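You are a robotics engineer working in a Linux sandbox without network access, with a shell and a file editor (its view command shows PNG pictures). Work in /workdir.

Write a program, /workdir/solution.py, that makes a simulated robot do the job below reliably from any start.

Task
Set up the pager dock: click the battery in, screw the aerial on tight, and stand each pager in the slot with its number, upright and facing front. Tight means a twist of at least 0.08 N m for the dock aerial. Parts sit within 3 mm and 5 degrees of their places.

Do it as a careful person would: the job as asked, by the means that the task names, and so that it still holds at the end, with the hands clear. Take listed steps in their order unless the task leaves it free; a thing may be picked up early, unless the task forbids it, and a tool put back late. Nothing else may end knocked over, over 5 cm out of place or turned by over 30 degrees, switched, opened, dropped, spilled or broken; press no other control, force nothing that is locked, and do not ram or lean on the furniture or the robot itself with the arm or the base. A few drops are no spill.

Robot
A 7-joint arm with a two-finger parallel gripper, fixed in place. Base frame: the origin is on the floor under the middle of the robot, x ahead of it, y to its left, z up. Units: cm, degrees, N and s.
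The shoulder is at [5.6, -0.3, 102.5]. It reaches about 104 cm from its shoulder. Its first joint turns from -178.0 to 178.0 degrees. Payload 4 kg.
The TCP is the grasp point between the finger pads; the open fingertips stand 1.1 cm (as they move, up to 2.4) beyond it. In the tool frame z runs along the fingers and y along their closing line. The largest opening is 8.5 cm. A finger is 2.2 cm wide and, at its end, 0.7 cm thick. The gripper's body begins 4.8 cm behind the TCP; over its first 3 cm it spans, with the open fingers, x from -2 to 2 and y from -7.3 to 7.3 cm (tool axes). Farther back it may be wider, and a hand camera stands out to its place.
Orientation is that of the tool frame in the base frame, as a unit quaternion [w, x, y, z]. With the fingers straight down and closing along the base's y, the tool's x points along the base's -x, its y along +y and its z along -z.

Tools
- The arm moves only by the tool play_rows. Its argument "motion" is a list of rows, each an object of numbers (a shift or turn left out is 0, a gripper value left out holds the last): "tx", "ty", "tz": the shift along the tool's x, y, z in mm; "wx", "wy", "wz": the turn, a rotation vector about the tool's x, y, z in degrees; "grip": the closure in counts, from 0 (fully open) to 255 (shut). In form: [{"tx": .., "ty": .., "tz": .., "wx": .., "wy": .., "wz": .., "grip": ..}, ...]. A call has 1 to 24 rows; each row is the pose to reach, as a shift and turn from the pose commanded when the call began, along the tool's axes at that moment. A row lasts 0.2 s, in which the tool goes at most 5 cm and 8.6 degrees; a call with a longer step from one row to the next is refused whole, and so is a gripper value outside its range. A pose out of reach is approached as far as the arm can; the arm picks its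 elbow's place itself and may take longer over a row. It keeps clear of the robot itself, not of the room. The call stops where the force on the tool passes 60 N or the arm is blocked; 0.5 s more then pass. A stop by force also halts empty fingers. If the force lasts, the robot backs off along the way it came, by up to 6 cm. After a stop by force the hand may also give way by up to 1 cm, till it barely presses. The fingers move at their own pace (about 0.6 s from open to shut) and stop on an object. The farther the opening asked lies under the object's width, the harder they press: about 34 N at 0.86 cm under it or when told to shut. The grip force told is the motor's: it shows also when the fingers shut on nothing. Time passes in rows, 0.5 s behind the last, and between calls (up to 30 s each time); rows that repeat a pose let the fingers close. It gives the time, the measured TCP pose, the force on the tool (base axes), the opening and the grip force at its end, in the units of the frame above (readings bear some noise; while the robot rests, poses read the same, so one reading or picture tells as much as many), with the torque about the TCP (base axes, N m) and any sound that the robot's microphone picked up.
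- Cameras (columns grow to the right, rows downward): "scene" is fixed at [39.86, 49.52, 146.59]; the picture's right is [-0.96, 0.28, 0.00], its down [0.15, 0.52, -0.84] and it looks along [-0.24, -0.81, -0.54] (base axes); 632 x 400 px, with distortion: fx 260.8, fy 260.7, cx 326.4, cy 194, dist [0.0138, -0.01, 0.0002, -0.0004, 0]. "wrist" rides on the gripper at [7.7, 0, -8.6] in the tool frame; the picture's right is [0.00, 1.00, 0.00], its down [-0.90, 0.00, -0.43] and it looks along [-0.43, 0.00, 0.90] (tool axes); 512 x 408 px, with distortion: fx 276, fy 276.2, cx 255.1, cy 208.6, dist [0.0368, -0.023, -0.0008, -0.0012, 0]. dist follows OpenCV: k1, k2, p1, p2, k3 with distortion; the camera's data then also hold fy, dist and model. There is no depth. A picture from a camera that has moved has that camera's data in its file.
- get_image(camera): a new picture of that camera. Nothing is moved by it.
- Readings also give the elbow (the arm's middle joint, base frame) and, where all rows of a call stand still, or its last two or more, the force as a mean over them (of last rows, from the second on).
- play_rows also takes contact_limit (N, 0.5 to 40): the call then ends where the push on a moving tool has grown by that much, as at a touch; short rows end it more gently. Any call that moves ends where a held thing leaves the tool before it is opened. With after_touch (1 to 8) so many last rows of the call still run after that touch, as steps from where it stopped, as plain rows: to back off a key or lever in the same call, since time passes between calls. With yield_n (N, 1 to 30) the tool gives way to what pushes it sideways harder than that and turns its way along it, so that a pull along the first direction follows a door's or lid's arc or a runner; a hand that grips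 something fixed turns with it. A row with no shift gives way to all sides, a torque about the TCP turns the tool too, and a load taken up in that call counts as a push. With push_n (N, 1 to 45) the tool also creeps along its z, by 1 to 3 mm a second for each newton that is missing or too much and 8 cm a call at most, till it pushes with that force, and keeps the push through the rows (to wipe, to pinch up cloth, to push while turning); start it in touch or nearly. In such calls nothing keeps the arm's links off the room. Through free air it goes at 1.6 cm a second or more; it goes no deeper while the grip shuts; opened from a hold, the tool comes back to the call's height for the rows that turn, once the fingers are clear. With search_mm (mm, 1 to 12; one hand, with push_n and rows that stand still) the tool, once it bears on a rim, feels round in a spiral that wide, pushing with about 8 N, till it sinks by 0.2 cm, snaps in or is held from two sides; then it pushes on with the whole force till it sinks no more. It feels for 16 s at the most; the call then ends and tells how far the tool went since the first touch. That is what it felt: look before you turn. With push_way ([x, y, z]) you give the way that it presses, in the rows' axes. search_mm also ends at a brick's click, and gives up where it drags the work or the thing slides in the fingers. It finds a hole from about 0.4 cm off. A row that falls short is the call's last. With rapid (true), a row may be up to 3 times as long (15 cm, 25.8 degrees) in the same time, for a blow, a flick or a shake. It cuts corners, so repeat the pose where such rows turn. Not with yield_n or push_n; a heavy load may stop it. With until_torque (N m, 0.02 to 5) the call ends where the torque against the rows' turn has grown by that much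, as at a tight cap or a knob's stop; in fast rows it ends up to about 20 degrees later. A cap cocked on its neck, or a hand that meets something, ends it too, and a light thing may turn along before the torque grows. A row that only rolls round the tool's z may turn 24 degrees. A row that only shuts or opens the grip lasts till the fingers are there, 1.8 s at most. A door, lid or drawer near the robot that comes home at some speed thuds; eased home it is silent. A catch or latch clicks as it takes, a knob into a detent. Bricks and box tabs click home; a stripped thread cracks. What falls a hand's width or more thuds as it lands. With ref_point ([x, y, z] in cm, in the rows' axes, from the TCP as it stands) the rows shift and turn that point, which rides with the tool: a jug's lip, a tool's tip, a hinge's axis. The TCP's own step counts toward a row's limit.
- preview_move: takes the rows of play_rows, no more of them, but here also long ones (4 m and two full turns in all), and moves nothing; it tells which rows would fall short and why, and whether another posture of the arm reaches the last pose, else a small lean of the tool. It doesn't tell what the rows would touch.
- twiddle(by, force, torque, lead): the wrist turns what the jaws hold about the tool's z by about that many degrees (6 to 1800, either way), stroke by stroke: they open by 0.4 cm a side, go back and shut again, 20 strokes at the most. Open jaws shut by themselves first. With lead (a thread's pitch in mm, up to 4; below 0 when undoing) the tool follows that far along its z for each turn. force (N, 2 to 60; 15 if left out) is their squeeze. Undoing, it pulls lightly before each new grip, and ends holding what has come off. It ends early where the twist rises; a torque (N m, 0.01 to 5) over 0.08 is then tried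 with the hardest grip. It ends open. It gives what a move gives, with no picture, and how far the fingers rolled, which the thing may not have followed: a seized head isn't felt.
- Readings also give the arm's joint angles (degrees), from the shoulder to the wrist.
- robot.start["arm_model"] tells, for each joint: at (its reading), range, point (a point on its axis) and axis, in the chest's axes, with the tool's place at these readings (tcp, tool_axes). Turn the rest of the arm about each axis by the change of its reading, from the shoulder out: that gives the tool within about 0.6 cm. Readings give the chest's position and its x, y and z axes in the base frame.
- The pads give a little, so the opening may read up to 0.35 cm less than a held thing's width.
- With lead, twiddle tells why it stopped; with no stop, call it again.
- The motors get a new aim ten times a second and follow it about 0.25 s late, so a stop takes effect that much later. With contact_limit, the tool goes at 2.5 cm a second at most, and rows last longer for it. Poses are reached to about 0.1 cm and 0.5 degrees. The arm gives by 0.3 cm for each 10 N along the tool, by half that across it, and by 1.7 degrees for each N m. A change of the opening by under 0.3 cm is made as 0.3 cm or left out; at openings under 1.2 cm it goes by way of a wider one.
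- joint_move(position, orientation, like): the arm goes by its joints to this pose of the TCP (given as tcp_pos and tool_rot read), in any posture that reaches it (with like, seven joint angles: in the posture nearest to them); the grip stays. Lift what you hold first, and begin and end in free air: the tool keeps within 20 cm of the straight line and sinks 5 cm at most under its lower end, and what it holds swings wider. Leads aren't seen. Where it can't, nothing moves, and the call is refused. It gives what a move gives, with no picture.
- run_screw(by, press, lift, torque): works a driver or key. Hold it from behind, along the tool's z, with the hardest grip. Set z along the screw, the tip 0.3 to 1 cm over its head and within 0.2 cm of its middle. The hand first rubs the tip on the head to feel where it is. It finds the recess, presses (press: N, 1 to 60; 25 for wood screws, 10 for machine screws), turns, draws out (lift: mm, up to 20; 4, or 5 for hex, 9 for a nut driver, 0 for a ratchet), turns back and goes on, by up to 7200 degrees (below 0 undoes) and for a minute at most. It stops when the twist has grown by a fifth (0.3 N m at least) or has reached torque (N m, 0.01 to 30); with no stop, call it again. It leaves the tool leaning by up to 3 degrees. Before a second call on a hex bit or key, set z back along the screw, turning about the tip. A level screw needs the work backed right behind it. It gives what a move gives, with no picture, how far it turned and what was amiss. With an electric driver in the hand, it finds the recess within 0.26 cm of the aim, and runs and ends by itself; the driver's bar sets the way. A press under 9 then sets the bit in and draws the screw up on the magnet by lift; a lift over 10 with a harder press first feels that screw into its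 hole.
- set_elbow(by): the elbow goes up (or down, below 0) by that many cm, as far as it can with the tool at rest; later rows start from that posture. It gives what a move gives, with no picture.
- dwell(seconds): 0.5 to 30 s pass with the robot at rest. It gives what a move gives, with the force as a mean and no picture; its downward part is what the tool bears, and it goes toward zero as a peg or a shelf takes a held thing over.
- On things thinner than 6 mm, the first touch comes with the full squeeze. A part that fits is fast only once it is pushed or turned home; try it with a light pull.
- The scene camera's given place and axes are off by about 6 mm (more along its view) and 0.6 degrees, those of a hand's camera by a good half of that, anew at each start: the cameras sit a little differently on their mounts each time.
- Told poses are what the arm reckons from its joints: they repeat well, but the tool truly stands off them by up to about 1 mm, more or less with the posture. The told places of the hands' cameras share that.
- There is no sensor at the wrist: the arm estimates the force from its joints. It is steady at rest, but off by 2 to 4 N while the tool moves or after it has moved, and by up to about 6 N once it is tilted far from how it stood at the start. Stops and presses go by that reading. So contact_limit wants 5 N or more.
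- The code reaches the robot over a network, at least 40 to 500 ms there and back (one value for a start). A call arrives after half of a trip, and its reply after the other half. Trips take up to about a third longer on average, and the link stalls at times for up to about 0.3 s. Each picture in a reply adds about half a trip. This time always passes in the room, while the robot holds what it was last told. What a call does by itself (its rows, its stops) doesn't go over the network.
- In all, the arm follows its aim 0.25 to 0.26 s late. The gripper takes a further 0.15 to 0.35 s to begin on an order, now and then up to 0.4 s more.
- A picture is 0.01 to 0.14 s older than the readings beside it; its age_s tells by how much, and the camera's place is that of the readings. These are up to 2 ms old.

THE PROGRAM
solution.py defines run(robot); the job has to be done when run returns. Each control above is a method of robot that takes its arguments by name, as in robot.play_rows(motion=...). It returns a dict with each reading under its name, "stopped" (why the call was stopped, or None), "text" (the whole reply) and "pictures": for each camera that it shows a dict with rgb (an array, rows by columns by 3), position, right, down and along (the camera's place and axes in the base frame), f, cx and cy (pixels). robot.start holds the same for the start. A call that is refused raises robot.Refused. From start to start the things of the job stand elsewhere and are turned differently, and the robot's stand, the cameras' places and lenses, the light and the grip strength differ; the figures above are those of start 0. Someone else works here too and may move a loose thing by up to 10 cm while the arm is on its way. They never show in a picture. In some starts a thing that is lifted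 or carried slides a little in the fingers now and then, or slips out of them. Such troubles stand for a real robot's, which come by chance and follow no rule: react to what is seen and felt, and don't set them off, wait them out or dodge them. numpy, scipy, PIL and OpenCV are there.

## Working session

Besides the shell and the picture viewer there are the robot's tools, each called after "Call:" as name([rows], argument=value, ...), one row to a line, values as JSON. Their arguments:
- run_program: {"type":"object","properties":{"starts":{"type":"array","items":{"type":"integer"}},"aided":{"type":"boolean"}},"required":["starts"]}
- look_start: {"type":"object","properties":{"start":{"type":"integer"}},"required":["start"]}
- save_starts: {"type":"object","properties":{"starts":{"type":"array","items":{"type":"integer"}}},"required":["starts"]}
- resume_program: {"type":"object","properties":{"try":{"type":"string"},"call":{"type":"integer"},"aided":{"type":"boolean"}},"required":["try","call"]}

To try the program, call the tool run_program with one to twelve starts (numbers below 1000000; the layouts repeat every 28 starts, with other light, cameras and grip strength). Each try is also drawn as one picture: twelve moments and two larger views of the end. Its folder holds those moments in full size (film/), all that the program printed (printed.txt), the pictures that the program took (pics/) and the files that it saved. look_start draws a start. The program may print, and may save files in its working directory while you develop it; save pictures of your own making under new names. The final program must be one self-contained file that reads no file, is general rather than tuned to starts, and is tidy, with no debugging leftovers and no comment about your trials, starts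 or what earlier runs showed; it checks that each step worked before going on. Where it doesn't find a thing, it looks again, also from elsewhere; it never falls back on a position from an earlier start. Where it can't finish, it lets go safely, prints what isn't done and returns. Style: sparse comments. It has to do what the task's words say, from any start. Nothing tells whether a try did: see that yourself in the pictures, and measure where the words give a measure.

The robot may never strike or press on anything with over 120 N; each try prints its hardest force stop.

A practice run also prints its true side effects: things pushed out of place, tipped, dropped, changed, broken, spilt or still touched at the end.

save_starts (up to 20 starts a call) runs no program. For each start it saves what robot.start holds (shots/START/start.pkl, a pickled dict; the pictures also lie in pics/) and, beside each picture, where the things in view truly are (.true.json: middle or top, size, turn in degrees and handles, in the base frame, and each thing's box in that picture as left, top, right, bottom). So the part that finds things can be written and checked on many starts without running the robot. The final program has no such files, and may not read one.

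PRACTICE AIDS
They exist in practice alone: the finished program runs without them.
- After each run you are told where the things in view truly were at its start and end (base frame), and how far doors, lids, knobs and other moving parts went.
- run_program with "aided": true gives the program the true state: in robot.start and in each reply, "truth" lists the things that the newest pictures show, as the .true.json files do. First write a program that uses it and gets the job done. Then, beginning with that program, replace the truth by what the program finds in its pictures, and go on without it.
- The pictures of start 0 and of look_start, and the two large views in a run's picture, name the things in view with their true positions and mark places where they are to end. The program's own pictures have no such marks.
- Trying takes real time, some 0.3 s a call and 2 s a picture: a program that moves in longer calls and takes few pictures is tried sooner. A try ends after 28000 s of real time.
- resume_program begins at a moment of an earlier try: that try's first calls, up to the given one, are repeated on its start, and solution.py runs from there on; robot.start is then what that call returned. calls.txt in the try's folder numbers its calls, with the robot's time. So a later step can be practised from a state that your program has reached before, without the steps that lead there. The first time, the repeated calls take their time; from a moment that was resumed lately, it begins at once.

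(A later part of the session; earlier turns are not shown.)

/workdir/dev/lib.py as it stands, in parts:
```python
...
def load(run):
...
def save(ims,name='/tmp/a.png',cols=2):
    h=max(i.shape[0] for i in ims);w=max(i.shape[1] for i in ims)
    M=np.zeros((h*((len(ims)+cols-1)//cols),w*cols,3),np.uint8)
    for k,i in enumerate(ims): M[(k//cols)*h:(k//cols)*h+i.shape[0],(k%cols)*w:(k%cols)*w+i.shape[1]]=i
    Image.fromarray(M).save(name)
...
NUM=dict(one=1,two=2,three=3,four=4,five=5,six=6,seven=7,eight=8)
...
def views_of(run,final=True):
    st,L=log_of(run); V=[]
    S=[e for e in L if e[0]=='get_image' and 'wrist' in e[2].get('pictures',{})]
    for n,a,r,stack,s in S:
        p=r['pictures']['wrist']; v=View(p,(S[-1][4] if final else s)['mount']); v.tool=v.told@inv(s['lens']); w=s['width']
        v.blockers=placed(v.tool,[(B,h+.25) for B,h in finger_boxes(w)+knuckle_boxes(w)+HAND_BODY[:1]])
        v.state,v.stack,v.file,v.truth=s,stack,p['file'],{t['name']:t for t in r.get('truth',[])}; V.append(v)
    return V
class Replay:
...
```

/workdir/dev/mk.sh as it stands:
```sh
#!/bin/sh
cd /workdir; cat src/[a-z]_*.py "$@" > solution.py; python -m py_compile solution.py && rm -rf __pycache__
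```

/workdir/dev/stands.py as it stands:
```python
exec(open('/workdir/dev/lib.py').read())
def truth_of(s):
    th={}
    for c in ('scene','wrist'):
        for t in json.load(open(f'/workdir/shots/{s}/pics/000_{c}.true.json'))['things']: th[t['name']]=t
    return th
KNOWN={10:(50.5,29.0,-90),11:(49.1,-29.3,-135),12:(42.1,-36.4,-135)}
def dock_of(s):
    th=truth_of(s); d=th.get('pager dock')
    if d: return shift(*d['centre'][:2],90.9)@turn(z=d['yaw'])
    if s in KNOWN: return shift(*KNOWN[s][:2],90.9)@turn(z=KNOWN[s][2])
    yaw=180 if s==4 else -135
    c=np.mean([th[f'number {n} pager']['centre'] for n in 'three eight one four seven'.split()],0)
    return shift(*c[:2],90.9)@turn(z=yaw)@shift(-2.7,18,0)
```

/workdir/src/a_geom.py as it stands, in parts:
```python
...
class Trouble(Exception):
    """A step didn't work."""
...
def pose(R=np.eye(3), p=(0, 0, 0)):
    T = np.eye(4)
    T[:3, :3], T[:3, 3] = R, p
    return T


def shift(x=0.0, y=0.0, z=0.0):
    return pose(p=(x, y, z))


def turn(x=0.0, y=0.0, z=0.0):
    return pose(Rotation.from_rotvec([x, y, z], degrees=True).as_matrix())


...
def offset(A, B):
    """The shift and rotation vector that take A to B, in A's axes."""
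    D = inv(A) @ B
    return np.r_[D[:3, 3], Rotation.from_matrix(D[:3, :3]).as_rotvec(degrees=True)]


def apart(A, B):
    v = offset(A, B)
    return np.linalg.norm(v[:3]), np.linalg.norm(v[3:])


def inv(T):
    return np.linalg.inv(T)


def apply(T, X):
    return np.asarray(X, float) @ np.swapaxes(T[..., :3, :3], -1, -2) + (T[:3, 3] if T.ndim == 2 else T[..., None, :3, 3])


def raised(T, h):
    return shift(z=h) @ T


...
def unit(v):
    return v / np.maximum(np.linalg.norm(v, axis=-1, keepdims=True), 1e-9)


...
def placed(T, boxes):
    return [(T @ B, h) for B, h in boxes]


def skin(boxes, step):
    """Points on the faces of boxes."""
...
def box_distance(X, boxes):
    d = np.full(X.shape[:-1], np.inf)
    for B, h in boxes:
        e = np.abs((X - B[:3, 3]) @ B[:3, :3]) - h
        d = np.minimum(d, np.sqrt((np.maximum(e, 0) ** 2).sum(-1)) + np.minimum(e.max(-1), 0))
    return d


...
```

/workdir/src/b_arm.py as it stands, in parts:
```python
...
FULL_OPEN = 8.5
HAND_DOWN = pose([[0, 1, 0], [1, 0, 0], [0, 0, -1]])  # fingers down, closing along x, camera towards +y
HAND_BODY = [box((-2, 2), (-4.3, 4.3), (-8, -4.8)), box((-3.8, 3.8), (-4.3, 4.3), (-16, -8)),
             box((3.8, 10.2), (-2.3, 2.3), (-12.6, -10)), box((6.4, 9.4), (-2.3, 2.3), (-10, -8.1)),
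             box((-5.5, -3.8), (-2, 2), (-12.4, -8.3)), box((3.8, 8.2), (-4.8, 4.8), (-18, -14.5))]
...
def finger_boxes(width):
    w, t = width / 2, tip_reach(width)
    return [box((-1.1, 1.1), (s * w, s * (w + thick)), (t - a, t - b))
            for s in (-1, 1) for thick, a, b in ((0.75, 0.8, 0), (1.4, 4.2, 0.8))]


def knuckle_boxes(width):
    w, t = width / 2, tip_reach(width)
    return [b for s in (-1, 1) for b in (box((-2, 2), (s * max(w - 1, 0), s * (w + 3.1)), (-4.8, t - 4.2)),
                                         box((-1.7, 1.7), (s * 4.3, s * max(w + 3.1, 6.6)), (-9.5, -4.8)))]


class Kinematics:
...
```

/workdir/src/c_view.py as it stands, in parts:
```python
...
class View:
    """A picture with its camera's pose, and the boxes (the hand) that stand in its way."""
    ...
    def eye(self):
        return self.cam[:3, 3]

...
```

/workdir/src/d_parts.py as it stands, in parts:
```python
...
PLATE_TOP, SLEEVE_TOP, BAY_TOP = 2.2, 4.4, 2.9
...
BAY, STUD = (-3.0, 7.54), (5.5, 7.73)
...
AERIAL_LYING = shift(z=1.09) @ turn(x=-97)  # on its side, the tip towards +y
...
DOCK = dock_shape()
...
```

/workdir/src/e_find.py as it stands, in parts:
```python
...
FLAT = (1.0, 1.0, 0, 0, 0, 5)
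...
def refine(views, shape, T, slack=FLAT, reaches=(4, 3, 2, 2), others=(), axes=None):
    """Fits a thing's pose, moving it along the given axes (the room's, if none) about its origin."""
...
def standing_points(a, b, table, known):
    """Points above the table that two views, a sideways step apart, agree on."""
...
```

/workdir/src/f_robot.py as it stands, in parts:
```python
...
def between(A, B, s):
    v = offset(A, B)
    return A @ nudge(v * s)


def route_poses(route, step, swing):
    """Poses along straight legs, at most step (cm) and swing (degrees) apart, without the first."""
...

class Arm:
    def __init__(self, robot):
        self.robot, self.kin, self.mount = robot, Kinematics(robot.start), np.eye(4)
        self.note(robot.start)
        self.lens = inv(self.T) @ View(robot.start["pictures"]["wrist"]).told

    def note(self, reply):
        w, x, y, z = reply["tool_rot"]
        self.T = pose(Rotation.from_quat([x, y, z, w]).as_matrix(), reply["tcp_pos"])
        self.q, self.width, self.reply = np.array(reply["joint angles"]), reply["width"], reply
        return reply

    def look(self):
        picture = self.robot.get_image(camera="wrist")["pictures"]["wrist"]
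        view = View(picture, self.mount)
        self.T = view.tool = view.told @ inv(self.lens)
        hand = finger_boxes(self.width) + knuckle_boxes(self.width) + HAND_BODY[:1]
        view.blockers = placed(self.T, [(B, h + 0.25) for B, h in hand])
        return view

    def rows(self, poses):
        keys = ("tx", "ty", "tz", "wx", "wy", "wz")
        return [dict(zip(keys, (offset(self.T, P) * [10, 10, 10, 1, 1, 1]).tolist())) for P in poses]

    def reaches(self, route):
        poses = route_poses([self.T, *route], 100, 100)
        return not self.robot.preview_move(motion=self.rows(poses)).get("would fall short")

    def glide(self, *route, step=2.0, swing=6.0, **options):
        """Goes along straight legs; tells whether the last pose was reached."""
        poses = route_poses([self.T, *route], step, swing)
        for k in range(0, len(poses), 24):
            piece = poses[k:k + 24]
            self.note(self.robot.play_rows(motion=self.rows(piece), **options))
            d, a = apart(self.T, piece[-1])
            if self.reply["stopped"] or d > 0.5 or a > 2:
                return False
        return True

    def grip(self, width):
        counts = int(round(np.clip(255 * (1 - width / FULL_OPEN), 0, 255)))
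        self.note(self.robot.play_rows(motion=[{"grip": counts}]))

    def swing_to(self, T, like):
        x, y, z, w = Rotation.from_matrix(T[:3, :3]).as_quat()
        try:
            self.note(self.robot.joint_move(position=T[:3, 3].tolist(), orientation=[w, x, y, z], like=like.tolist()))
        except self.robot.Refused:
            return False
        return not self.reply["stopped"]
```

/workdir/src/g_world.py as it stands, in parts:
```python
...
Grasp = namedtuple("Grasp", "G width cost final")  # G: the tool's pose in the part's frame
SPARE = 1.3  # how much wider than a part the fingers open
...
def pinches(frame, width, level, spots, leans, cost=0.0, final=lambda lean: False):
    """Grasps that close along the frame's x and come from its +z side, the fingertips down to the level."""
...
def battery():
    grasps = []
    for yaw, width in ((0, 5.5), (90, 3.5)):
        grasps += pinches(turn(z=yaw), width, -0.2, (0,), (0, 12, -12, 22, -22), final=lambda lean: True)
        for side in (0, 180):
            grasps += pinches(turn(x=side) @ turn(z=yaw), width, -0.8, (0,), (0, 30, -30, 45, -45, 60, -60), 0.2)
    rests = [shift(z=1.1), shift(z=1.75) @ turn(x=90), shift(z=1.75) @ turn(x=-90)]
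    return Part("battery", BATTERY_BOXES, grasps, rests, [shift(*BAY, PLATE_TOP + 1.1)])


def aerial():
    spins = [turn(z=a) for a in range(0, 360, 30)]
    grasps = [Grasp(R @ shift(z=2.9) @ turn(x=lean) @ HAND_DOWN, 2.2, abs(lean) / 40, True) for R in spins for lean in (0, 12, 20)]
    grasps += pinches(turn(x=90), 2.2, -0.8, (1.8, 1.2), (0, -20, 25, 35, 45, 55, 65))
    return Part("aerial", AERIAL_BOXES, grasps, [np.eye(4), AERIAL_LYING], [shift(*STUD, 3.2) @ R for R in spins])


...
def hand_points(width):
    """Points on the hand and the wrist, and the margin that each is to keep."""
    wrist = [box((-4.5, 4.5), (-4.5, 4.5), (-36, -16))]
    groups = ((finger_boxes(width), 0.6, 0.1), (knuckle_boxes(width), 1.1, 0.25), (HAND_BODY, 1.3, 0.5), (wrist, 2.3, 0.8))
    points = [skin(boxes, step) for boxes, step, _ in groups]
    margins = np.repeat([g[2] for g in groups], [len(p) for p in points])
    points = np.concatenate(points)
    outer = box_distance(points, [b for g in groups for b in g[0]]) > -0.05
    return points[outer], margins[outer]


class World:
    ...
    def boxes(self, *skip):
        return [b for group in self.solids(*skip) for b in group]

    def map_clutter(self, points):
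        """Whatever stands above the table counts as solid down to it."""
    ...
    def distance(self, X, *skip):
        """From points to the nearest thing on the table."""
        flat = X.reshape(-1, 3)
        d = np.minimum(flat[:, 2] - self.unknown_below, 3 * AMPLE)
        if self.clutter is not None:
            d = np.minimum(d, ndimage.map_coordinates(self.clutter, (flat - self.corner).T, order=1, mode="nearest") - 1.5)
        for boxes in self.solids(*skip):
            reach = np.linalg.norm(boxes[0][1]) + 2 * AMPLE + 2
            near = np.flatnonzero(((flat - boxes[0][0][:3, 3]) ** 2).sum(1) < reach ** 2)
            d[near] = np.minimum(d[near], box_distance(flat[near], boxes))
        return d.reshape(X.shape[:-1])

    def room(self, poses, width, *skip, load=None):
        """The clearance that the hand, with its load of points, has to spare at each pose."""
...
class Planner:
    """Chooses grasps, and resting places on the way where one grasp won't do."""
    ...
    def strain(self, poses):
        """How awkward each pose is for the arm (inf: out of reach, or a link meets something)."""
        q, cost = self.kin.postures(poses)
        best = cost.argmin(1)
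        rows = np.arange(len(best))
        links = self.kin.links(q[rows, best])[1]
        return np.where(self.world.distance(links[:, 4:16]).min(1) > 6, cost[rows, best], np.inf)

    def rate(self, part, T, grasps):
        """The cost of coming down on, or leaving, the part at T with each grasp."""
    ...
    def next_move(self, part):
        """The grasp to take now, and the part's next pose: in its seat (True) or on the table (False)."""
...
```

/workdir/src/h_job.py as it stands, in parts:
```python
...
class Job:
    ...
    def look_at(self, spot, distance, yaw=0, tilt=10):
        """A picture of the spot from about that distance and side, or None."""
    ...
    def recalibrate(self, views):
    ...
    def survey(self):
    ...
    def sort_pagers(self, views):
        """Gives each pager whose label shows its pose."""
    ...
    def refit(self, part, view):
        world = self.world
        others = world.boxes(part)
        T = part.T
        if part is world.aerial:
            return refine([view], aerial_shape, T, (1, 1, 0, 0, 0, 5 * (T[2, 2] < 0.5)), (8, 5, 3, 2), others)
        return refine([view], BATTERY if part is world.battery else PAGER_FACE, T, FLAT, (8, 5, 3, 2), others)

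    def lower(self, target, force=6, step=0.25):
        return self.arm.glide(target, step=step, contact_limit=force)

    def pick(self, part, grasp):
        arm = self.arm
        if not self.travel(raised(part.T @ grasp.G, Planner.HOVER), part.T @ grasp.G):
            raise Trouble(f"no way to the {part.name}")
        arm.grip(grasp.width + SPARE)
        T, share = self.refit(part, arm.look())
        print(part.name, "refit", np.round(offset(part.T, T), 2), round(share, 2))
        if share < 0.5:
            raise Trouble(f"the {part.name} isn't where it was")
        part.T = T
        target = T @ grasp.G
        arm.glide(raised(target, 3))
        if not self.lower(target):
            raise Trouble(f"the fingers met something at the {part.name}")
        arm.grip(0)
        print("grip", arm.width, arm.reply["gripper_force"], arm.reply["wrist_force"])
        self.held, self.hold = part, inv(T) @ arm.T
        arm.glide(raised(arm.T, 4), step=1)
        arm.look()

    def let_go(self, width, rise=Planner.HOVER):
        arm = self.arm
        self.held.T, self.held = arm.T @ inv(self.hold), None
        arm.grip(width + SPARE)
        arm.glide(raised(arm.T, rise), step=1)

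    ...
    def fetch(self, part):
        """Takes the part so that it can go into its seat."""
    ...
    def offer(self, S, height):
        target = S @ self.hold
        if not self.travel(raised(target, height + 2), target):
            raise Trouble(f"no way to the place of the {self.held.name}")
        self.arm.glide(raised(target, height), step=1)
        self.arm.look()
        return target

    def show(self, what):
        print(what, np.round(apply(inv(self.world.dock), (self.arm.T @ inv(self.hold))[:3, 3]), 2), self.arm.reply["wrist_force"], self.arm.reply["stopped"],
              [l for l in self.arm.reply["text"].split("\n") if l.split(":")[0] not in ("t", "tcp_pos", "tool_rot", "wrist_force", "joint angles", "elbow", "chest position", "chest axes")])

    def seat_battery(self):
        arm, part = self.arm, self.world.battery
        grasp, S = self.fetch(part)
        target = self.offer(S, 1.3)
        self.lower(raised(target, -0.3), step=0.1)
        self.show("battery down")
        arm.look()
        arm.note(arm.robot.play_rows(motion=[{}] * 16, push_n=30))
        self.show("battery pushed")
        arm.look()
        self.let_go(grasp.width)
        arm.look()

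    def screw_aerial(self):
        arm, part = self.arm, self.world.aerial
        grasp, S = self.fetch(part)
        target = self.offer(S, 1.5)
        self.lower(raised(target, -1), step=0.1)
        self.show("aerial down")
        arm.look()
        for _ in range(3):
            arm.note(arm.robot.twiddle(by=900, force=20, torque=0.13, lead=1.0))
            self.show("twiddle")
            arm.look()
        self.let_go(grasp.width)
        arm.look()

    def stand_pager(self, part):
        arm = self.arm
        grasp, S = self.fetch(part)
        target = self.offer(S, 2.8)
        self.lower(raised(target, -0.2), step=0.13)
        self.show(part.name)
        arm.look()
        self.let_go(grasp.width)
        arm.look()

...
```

```bash
cd /workdir && python - <<'EOF'
s=open('src/f_robot.py').read()
a=s.index('class Arm:')
s=s[:a]+'''class Arm:
    def __init__(self, robot):
        self.robot, self.kin, self.mount = robot, Kinematics(robot.start), np.eye(4)
        self.note(robot.start)
        self.lens = inv(self.T) @ View(robot.start["pictures"]["wrist"]).told

    def note(self, reply, goal=None):
        """Takes in a reply; tells whether the goal was reached. The aim is the pose that rows count from."""
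        w, x, y, z = reply["tool_rot"]
        self.T = pose(Rotation.from_quat([x, y, z, w]).as_matrix(), reply["tcp_pos"])
        self.q, self.width, self.reply = np.array(reply["joint angles"]), reply["width"], reply
        reached = goal is not None and not reply.get("stopped") and np.less(apart(self.T, goal), (0.5, 2)).all()
        self.aim = between(goal, self.T, 0.4) if reached else self.T
        return reached

    def look(self):
        view = View(self.robot.get_image(camera="wrist")["pictures"]["wrist"], self.mount)
        self.T = view.tool = view.told @ inv(self.lens)
        hand = finger_boxes(self.width) + knuckle_boxes(self.width) + HAND_BODY[:1]
        view.blockers = placed(self.T, [(B, h + 0.2) for B, h in hand])
        return view

    def rows(self, poses):
        keys = ("tx", "ty", "tz", "wx", "wy", "wz")
        return [dict(zip(keys, (offset(self.aim, P) * [10, 10, 10, 1, 1, 1]).tolist())) for P in poses]

    def reaches(self, route):
        poses = route_poses([self.aim, *route], 100, 100)
        return not self.robot.preview_move(motion=self.rows(poses)).get("would fall short")

    def glide(self, *route, step=2.0, swing=6.0, **options):
        """Goes along straight legs; tells whether the last pose was reached."""
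        poses = route_poses([self.aim, *route], step, swing)
        pieces = np.array_split(np.array(poses), -(-len(poses) // 24))
        return all(self.note(self.robot.play_rows(motion=self.rows(piece), **options), piece[-1]) for piece in pieces)

    def grip(self, width):
        counts = int(round(np.clip(255 * (1 - width / FULL_OPEN), 0, 255)))
        self.note(self.robot.play_rows(motion=[{"grip": counts}]), self.aim)

    def press(self, force, seconds, **options):
        """Pushes straight down."""
        self.note(self.robot.play_rows(motion=[{}] * int(5 * seconds), push_n=force, push_way=(-self.aim[2, :3]).tolist(), **options))

    def swing_to(self, T, like):
        x, y, z, w = Rotation.from_matrix(T[:3, :3]).as_quat()
        try:
            return self.note(self.robot.joint_move(position=T[:3, 3].tolist(), orientation=[w, x, y, z], like=like.tolist()), T)
        except self.robot.Refused:
            return False


'''
open('src/f_robot.py','w').write(s)
s=open('src/h_job.py').read()
a=s.index('        arm.grip(grasp.width + SPARE)\n        T, share'); b=s.index('        arm.grip(0)')
s=s[:a]+'''        arm.grip(grasp.width + SPARE)
        for h in (2.2, 0):
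            T, share = self.refit(part, arm.look())
            print(part.name, "refit", np.round(offset(part.T, T)[[0, 1, 5]], 2), round(share, 2), end="; ")
            if share < 0.5:
                arm.glide(raised(arm.T, 5))
                self.sort_pagers([self.look_at(part.T[:3, 3], 28)])
                return self.pick(part, grasp)
            part.T = T if h else part.T
            if not self.lower(raised(part.T @ grasp.G, h), 8, 0.5 if h else 0.2):
                raise Trouble(f"the fingers met something at the {part.name}")
        T = part.T
        arm.look()
'''+s[b:]
s=s.replace('''print("grip", arm.width, arm.reply["gripper_force"], arm.reply["wrist_force"])''','''print("grip", arm.width, np.round(grasp.G[:3, 2], 2))''')
a=s.index('    def show(')
s=s[:a]+'''    def show(self, what):
        print(what, np.round(apply(inv(self.world.dock), (self.arm.T @ inv(self.hold))[:3, 3]), 2), (self.arm.reply["stopped"] or "")[:20],
              [l for l in self.arm.reply["text"].split("\\n") if "heard" in l])

    def seat_battery(self):
        arm, part = self.arm, self.world.battery
        grasp, S = self.fetch(part)
        target = self.offer(S, 1.3)
        self.lower(raised(target, -0.3), step=0.1)
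        self.show("battery down")
        arm.press(30, 3)
        self.show("battery pushed")
        self.let_go(grasp.width)
        arm.look()

    def screw_aerial(self):
        arm, part = self.arm, self.world.aerial
        grasp, S = self.fetch(part)
        target = self.offer(S, 1.5)
        self.lower(raised(target, -1), step=0.1)
        self.show("aerial down")
        arm.look()
        seat = arm.T
        def at(a, z):
            return raised(shift(*seat[:3, 3]) @ turn(z=a) @ shift(*-seat[:3, 3]) @ seat, z)
        log = []
        for k in range(21):
            z = -min(0.025 * k, 0.4)
            arm.grip(3.0)
            arm.glide(at(45, z), swing=8)
            arm.grip(1.9 if k < 19 else 0)
            for a in (15, -15, -45):
                arm.glide(at(a, z), swing=8)
                log.append(arm.reply["torque"][2])
                if "heard" in arm.reply["text"]:
                    self.show("heard")
        print(np.round(np.mean(np.reshape(log, (-1, 3)), 1), 2))
        self.let_go(grasp.width)
        self.world.dock = refine([arm.look()], DOCK, self.world.dock, FLAT, (8, 5, 3, 2), self.world.boxes()[:-5])[0]

    def stand_pager(self, part):
        arm = self.arm
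        grasp, S = self.fetch(part)
        target = self.offer(S, 2.8)
        self.lower(raised(target, -0.2), step=0.13)
        self.show(part.name)
        arm.look()
        self.let_go(grasp.width)
        arm.look()


def run(robot):
    job = Job(robot)
    job.survey()
    job.seat_battery()
    job.screw_aerial()
    job.recalibrate([job.look_at(apply(job.world.dock, (0, 0, 3)), 25)][:0] or []) if False else None
    job.world.dock = refine([job.look_at(apply(job.world.dock, (0, 0, 3)), 25)], DOCK, job.world.dock, FLAT, (8, 5, 3, 2), job.world.boxes()[:-5])[0]
    for n in (4, 8, 3, 7, 2, 6, 1, 5):
        job.stand_pager(job.world.pagers[n])
'''
s=s.replace("    job.recalibrate([job.look_at(apply(job.world.dock, (0, 0, 3)), 25)][:0] or []) if False else None\n","")
open('src/h_job.py','w').write(s)
s=open('src/g_world.py').read()
s=s.replace("[shift(*BAY, PLATE_TOP + 1.1)]","[shift(*BAY, PLATE_TOP + 1.2)]").replace("shift(*STUD, 3.2)","shift(*STUD, 3.0)")
open('src/g_world.py','w').write(s)
EOF
dev/mk.sh dev/tail.py
```

```text
(no output)
```

Call:
run_program(starts=[25], aided=true)

```text
start 25: the program ran to its end; ended at 73 s after 49 calls; force stops 0; side effects: none; picture: runs/014_start25/film.png
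truly, at the start (base frame, cm): number six pager middle [53.8, -6.0, 91.6], turned -164.0 degrees; number three pager middle [42.4, -10.3, 91.6], turned -129.0 degrees; number eight pager middle [35.5, -16.8, 91.6], turned -136.0 degrees; number one pager middle [29.7, -20.9, 91.6], turned -134.0 degrees; number four pager middle [26.8, -27.8, 91.6], turned -139.0 degrees; number seven pager middle [19.2, -32.1, 91.6], turned -133.0 degrees; number two pager middle [53.5, -19.9, 91.6], turned -136.0 degrees; number five pager middle [27.6, -42.0, 91.6], turned -140.0 degrees; dock battery middle [38.5, -50.7, 92.0], turned -58.0 degrees; dock aerial middle [57.7, -16.5, 94.4], turned -117.0 degrees; lid middle [61.9, -26.5, 111.9], turned -135.0 degrees; pager dock middle [45.6, -32.9, 93.1], turned -135.0 degrees; water bottle middle [61.9, -26.5, 101.5], turned -135.0 degrees; lid middle [69.8, -18.8, 102.5], turned -135.0 degrees; takeaway cup middle [69.7, -18.7, 96.5], turned -135.0 degrees
truly, at the end (base frame, cm): number six pager middle [53.8, -6.0, 91.6], turned -164.0 degrees; number three pager middle [42.4, -10.3, 91.6], turned -129.0 degrees; number eight pager middle [35.5, -16.8, 91.6], turned -136.0 degrees; number one pager middle [29.7, -20.9, 91.6], turned -134.0 degrees; number four pager middle [26.8, -27.8, 91.6], turned -139.0 degrees; number seven pager middle [19.2, -32.1, 91.6], turned -133.0 degrees; number two pager middle [53.5, -19.9, 91.6], turned -136.0 degrees; number five pager middle [27.6, -42.0, 91.6], turned -140.0 degrees; dock battery middle [53.0, -36.1, 94.2], turned -135.0 degrees; dock aerial middle [57.7, -16.5, 94.4], turned -117.0 degrees; rubber stamp middle [59.4, -41.0, 94.8], turned -135.0 degrees; pager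 dock middle [45.6, -32.9, 93.1], turned -135.0 degrees; water bottle middle [61.9, -26.5, 101.5], turned -135.0 degrees; lid middle [61.9, -26.5, 111.9], turned -135.0 degrees; ink pad middle [70.3, -46.2, 91.6], turned -135.0 degrees; lid middle [69.8, -18.8, 102.5], turned -135.0 degrees
truly, parts that move: microwave door turns from 0 (shut) to 100 (open) degrees: 0 at the start, 0 to 0 on the way, 0 at the end
battery refit [-0.05 -0.08 -0.16] 0.94; battery refit [ 0.02 -0.05 -0.01] 0.75; grip 5.48 [ 0.  0. -1.]
battery down [-3.    7.41  4.08] stopped in row 9: th []
battery pushed [-3.    7.43  3.25]  ['heard: snap']

  File "solution.py", line 1292, in run
    try: _run(r)
         ~~~~^^^
  File "solution.py", line 1267, in run
    job.screw_aerial()
    ~~~~~~~~~~~~~~~~^^
  File "solution.py", line 1229, in screw_aerial
    grasp, S = self.fetch(part)
               ~~~~~~~~~~^^^^^^
  File "solution.py", line 1197, in fetch
    grasp, S, final = self.plan.next_move(part)
                      ~~~~~~~~~~~~~~~~~~~^^^^^^
  File "solution.py", line 969, in next_move
    raise Trouble(f"no room for the hand at the {part.name} or its place")
<run_path>.Trouble: no room for the hand at the aerial or its place

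cpu 11
```

```bash
cd /workdir && cat > /tmp/t.py <<'EOF'
exec(open('/workdir/dev/lib.py').read())
job=Job(Replay('014_start25')); job.survey(); job.seat_battery(); w=job.world; p=w.aerial
print(np.round(offset(w.dock,p.T),2),w.table)
fin=[g for g in p.grasps if g.final][::4]
for T in (p.T,w.dock@p.seats[0]):
    P=np.array([T@g.G for g in fin]); print(job.plan.strain(P).round(1),w.room(P,3.5,p).round(2),w.room(P,2.2,p).round(2),job.plan.rate(p,T,fin).round(1))
X=apply(P[0],hand_points(3.5)[0]); d=w.distance(X,p)-hand_points(3.5)[1]; print(apply(inv(w.dock),X[np.argsort(d)[:3]]).round(1))
EOF
python /tmp/t.py
```

```text
battery refit [-0.05 -0.08 -0.16] 0.94; battery refit [ 0.02 -0.05 -0.01] 0.75; grip 5.48 [ 0.  0. -1.]
battery down [-3.    7.41  4.08] stopped in row 9: th []
battery pushed [-3.    7.43  3.25]  ['heard: snap']
[-2.0180e+01 -3.0500e+00 -4.0000e-02  0.0000e+00  0.0000e+00  1.3491e+02] 90.79965001071908
[0.  0.  0.9 0.  0.1 0.2 0.  0.  0.1] [-1.48 -2.   -2.08 -1.71 -1.71 -0.81 -2.   -1.22 -1.75] [-1.48 -2.   -2.08 -1.71 -1.71 -0.81 -2.   -1.22 -1.75] [inf inf inf inf inf inf inf inf inf]
[0.  0.1 0.1 0.  0.1 inf 0.  0.1 0.1] [1.27 1.1  1.07 0.85 1.12 1.08 0.85 0.98 1.08] [0.61 0.46 0.46 0.46 0.48 0.6  0.46 0.57 0.46] [0.2 0.4 0.4 0.3 3.  inf 0.3 0.3 0.4]
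[[7.2 7.7 3.6]
 [3.7 7.7 3.6]
 [7.2 7.2 3.6]]
```

```bash
cd /workdir && cat >> dev/lib.py <<'EOF'
def clutter_map(w,sc=6):
    ax=np.arange(-45,45,1/sc); ay=np.arange(35,-30,-1/sc)
    X=apply(w.dock,np.stack([*np.meshgrid(ax,ay),np.zeros((len(ay),len(ax)))],-1))-w.corner
    H=(w.clutter==0).sum(2)[np.round(X[...,0]).astype(int).clip(0,139),np.round(X[...,1]).astype(int).clip(0,139)]
    im=cv2.applyColorMap(np.uint8(np.clip(H*9,0,255)),cv2.COLORMAP_TURBO)[...,::-1].copy()
    f=lambda X:np.int32((apply(inv(w.dock),X)[:,:2]*[1,-1]+[45,35])*sc)
    for B,h in w.boxes(): cv2.polylines(im,[cv2.convexHull(f(skin([(B,h)],50)))],True,(255,255,255))
    return im
EOF
cat > /tmp/t.py <<'EOF'
exec(open('/workdir/dev/lib.py').read())
ims=[]
for run in ('010_start25','014_start25'):
    job=Job(Replay(run)); job.survey(); ims.append(clutter_map(job.world))
save(ims)
EOF
python /tmp/t.py
```

```text
Traceback (most recent call last):
  File "/tmp/t.py", line 4, in <module>
    job=Job(Replay(run)); job.survey(); ims.append(clutter_map(job.world))
                          ~~~~~~~~~~^^
  File "/workdir/src/h_job.py", line 122, in survey
    views = [self.find_dock()]
             ~~~~~~~~~~~~~~^^
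  File "/workdir/src/h_job.py", line 90, in find_dock
    if not self.travel(T):
           ~~~~~~~~~~~^^^
  File "/workdir/src/h_job.py", line 39, in travel
    if arm.reaches([A, B, target] + ([] if then is None else [then])) and arm.glide(A, B, target):
       ~~~~~~~~~~~^^^^^^^^^^^^^^^^^^^^^^^^^^^^^^^^^^^^^^^^^^^^^^^^^^^
  File "/workdir/src/f_robot.py", line 46, in reaches
    return not self.robot.preview_move(motion=self.rows(poses)).get("would fall short")
               ~~~~~~~~~~~~~~~~~~~~~~~^^^^^^^^^^^^^^^^^^^^^^^^^
  File "<string>", line 59, in f
Replay.End: call 3: preview_move
```

View /tmp/a.png

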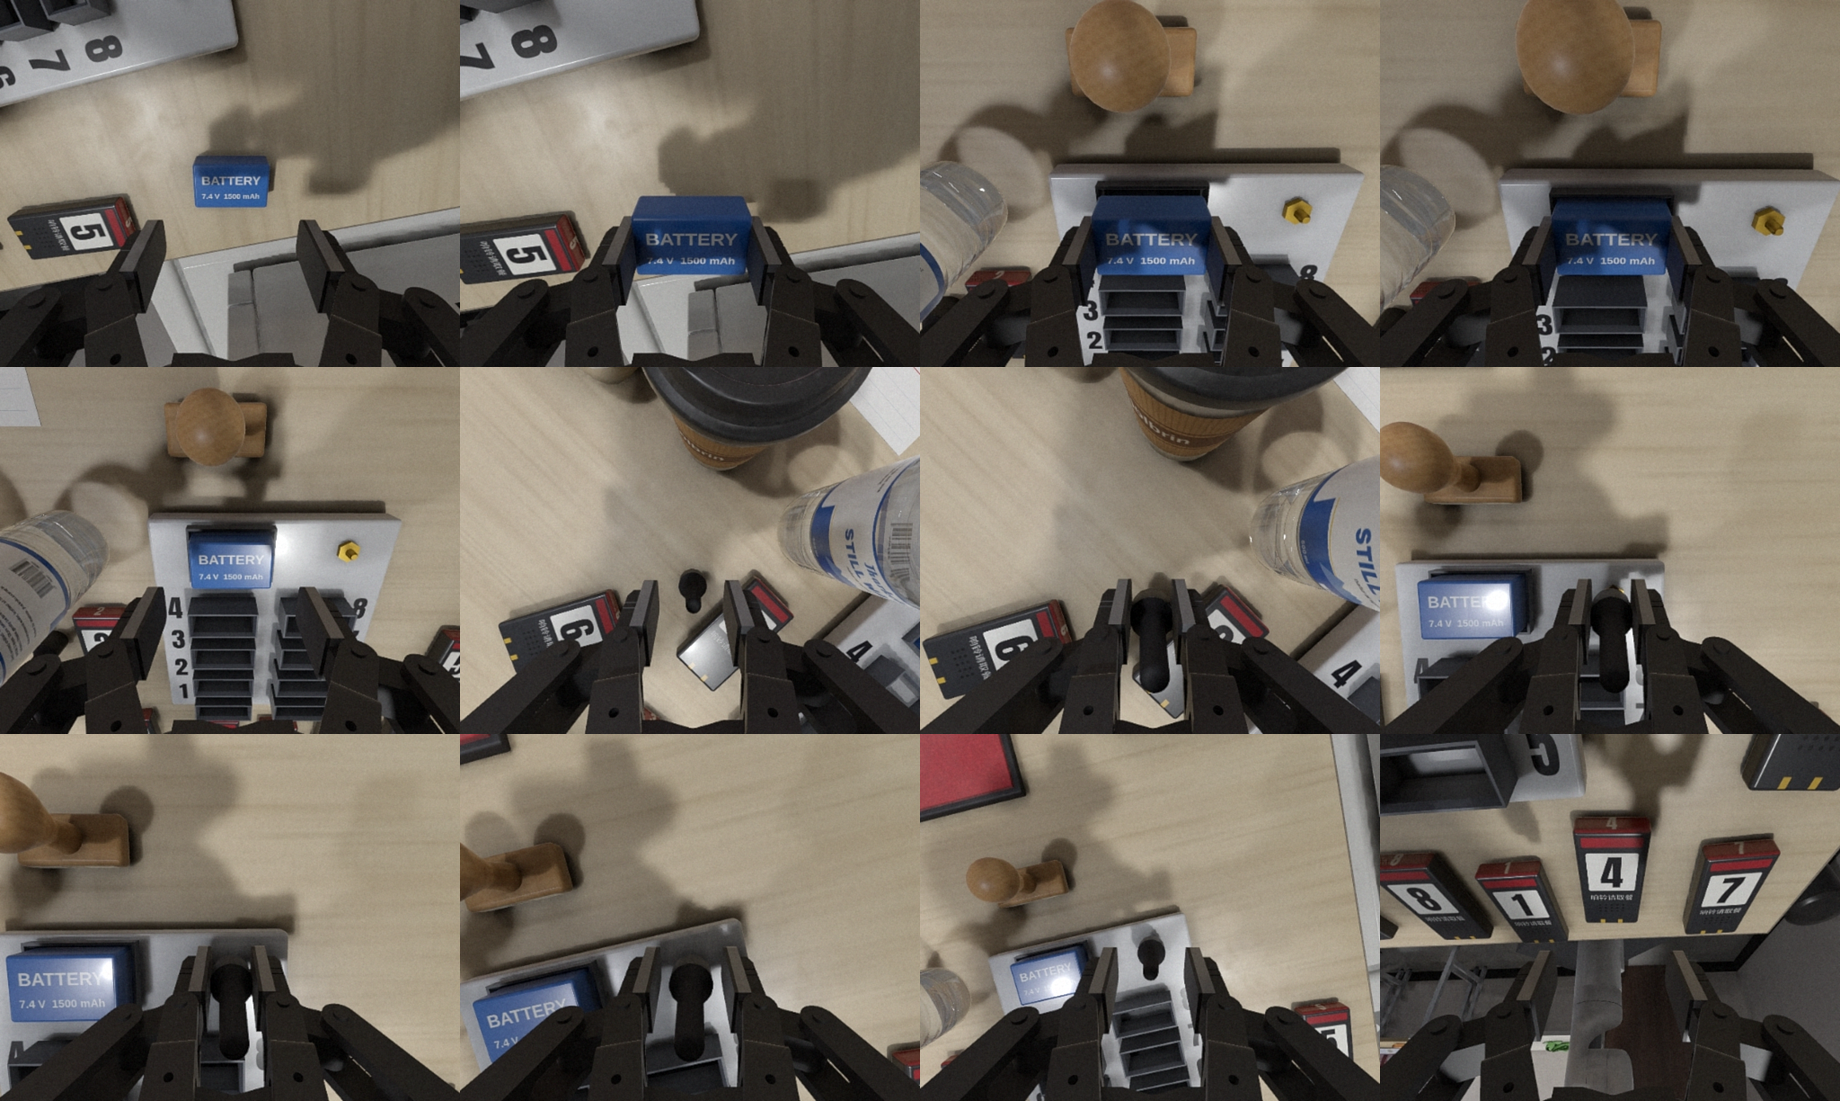

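```bash
cd /workdir && cat >> dev/lib.py <<'EOF'
def survey_world(run):
    V=views_of(run); sv=[v for v in V if 'survey' in v.stack]; s=[v for v in V if 'survey' not in v.stack]; s=(s[0] if s else V[-1]).state
    sw=[v for v in sv if 'sweep' in v.stack]
    w=World(0); w.dock,w.table=s['dock'],s['table']
    for p in w.parts: p.T=s['parts'][p.name]
    return w,sv,list(zip(sw[::2],sw[1::2]))
EOF
cat > /tmp/t.py <<'EOF'
exec(open('/workdir/dev/lib.py').read())
ims=[]
for run in ('010_start25','014_start25'):
    w,sv,pairs=survey_world(run); w.map_clutter(np.concatenate([standing_points(a,b,w.table,w.boxes()) for a,b in pairs])); ims.append(clutter_map(w))
save(ims)
EOF
rm /tmp/a.png; python /tmp/t.py
```

```text
(no output)
```

View /tmp/a.png

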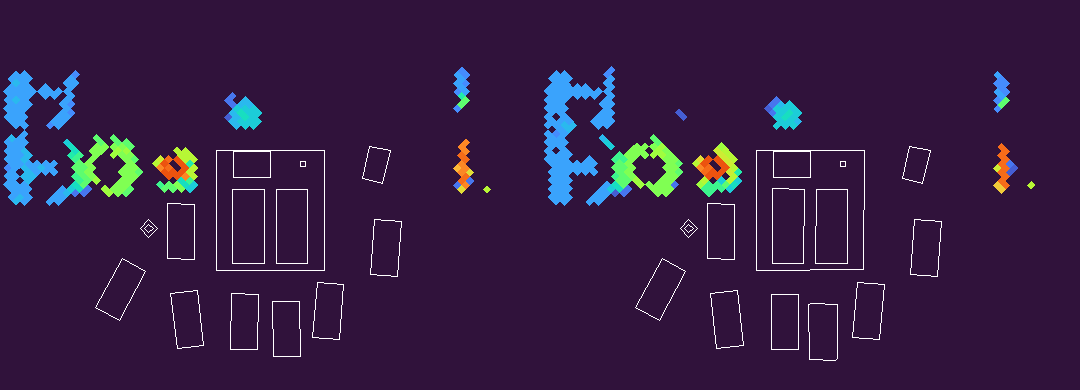

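```bash
cd /workdir && python - <<'EOF'
s=open('src/g_world.py').read()
s=s.replace("""    grasps = [Grasp(R @ shift(z=2.9) @ turn(x=lean) @ HAND_DOWN, 2.2, abs(lean) / 40, True) for R in spins for lean in (0, 12, 20)]
    grasps += pinches(turn(x=90), 2.2, -0.8, (1.8, 1.2), (0, -20, 25, 35, 45, 55, 65))
""","""    grasps = [g for R in spins[:6] for g in pinches(R, 2.2, 0.35, (0,), (0, 15, -15, 30, -30, 45, -45), final=lambda lean: True)]
    grasps += pinches(turn(x=90), 2.2, -0.8, (1.8, 1.2), (0, -20, 25, 35, 45, 55, 65))
""")
s=s.replace("""    points = [skin(boxes, step) for boxes, step, _ in groups]
""","""    points = [skin(boxes, step) for boxes, step, _ in groups]
    points[-1][:, :2] = 4.6 * unit(points[-1][:, :2])
""")
s=s.replace('mode="nearest") - 1.5)','mode="nearest") - 1.2)')
open('src/g_world.py','w').write(s)
EOF
cat > dev/plan_all.py <<'EOF'
exec(open('/workdir/dev/stands.py').read())
if not os.path.exists('/workdir/dev/clutter.pkl'):
    w,sv,pairs=survey_world('014_start25'); P=np.concatenate([standing_points(a,b,w.table,w.boxes()) for a,b in pairs])
    pickle.dump(apply(inv(w.dock),P[box_distance(P,w.boxes())>1.2]),open('/workdir/dev/clutter.pkl','wb'))
CL=pickle.load(open('/workdir/dev/clutter.pkl','rb'))
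def true_world(s,rng=None):
    th=truth_of(s); st=pickle.load(open(f'/workdir/shots/{s}/start.pkl','rb')); w=World(0); w.dock=dock_of(s); w.table=90.9
    for n,k in NUM.items():
        t=th.get(f'number {n} pager')
        if t: w.pagers[k].T=shift(*t['centre'][:2],91.65)@turn(z=t['yaw'])
    t=th.get('dock battery'); w.battery.T=shift(*t['centre'][:2],92.0)@turn(z=t['yaw']) if t else w.dock@shift(16,8,1.1)
    t=th.get('dock aerial')
    if t is None: w.aerial.T=w.dock@shift(-21,-4,0)
    elif t['tilt']<30: w.aerial.T=shift(*t['centre'][:2],90.9)
    else: w.aerial.T=shift(*t['centre'][:2],90.9)@turn(z=t['yaw'] if rng is None else rng.uniform(0,360))@shift(y=-3.5)@AERIAL_LYING
    w.map_clutter(apply(w.dock,CL)); w.top=cv2.convexHull(np.float32(skin(w.boxes(),20)[:,:2]))[:,0]
    return w,Planner(w,Kinematics(st))
def lean(T): return int(round(np.degrees(np.arccos(-T[2,2]))))
def solve(w,pl,p):
    out=''
    for k in range(4):
        try: g,S,fin=pl.next_move(p)
        except Trouble as e: out+=' !!'+str(e)[:12]; p.T=w.dock@p.seats[0]; return out
        out+=f"{lean(p.T@g.G)}>{lean(S@g.G)}"+('' if fin else '@%d,%d '%tuple(apply(inv(w.dock),S[:3,3])[:2])); p.T=S
        if fin: return out
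    return out+' !!loop'
if __name__=='__main__':
  for s in [int(x) for x in sys.argv[1:]] or range(28):
    t=time.time(); w,pl=true_world(s); o=[]
    for p in [w.battery,w.aerial]+[w.pagers[n] for n in (4,8,3,7,2,6,1,5)]:
        if p.T is not None: o.append(p.name[-1 if 'pager' in p.name else 0]+':'+solve(w,pl,p))
    print(s,' '.join(o),f'{time.time()-t:.0f}s',flush=True)
EOF
(OMP_NUM_THREADS=1 python dev/plan_all.py $(seq 0 13) > /tmp/p1.txt 2>&1 &) ; sleep 5; OMP_NUM_THREADS=1 timeout 550 python dev/plan_all.py $(seq 14 27) > /tmp/p2.txt 2>&1; cat /tmp/p1.txt /tmp/p2.txt
```

```text
/workdir/dev/plan_all.py:18: RuntimeWarning: invalid value encountered in arccos
  def lean(T): return int(round(np.degrees(np.arccos(-T[2,2]))))
Traceback (most recent call last):
  File "/workdir/dev/plan_all.py", line 31, in <module>
    if p.T is not None: o.append(p.name[-1 if 'pager' in p.name else 0]+':'+solve(w,pl,p))
                                                                            ~~~~~^^^^^^^^
  File "/workdir/dev/plan_all.py", line 24, in solve
    out+=f"{lean(p.T@g.G)}>{lean(S@g.G)}"+('' if fin else '@%d,%d '%tuple(apply(inv(w.dock),S[:3,3])[:2])); p.T=S
            ~~~~^^^^^^^^^
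  File "/workdir/dev/plan_all.py", line 18, in lean
    def lean(T): return int(round(np.degrees(np.arccos(-T[2,2]))))
                            ~~~~~^^^^^^^^^^^^^^^^^^^^^^^^^^^^^^^^
ValueError: cannot convert float NaN to integer
14 b:12>12 a: !!no room for  4:25>65 8:25>65 3:25>65 7:30>60 2:0>0@-14,-17 25>65 6:30>60 1:30>60 5:0>0@15,-14 40>50 13s
15 b:12>12 a:15>15 4:25>65 8:25>65 3:25>65 7:30>60 2:15>15@-10,-17 30>60 6:0>0@-25,-11 30>60 1:0>0@2,-17 55>35 5:0>0@12,-15 35>55 19s
16 b:12>12 a:15>15 4:25>65 8:25>65 3:25>65 7:25>65 2: !!no room for  6:30>60 1:0>0@0,-20 55>35 5:0>0@13,-16 35>55 13s
17 b:22>22 a:15>15 4: !!no room for  8:25>65 3:25>65 7:25>65 2: !!no room for  6:25>65 1:30>60 5:0>0@12,-17 30>60 8s
18 b:12>12 a:62>35@-20,-7 15>15 4:25>65 8:25>65 3:25>65 7:25>65 2:30>30@-9,-18 25>65 6:25>65 1:25>65 5:0>0@13,-16 30>60 19s
19 b:12>12 a:15>15 4:25>65 8:25>65 3:25>65 7:25>65 2:15>15@-13,-18 25>65 6:25>65 1:25>65 5:0>0@16,-12 30>60 11s
20 b:22>22@17,-7 12>12 a:15>15 4:25>65 8:25>65 3:25>65 7:30>60 2:15>15@-14,-18 30>60 6:30>60 1:0>0@0,-20 55>35 5:0>0@17,-16 40>50 18s
21 b:22>22 a:30>30 4:25>65 8:25>65 3:25>65 7:25>65 2:0>0@-12,-18 25>65 6:25>65 1:25>65 5:0>0@16,-18 25>65 10s
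/workdir/dev/plan_all.py:18: RuntimeWarning: invalid value encountered in arccos
  def lean(T): return int(round(np.degrees(np.arccos(-T[2,2]))))
Traceback (most recent call last):
  File "/workdir/dev/plan_all.py", line 31, in <module>
    if p.T is not None: o.append(p.name[-1 if 'pager' in p.name else 0]+':'+solve(w,pl,p))
                                                                            ~~~~~^^^^^^^^
  File "/workdir/dev/plan_all.py", line 24, in solve
    out+=f"{lean(p.T@g.G)}>{lean(S@g.G)}"+('' if fin else '@%d,%d '%tuple(apply(inv(w.dock),S[:3,3])[:2])); p.T=S
            ~~~~^^^^^^^^^
  File "/workdir/dev/plan_all.py", line 18, in lean
    def lean(T): return int(round(np.degrees(np.arccos(-T[2,2]))))
                            ~~~~~^^^^^^^^^^^^^^^^^^^^^^^^^^^^^^^^
ValueError: cannot convert float NaN to integer
```

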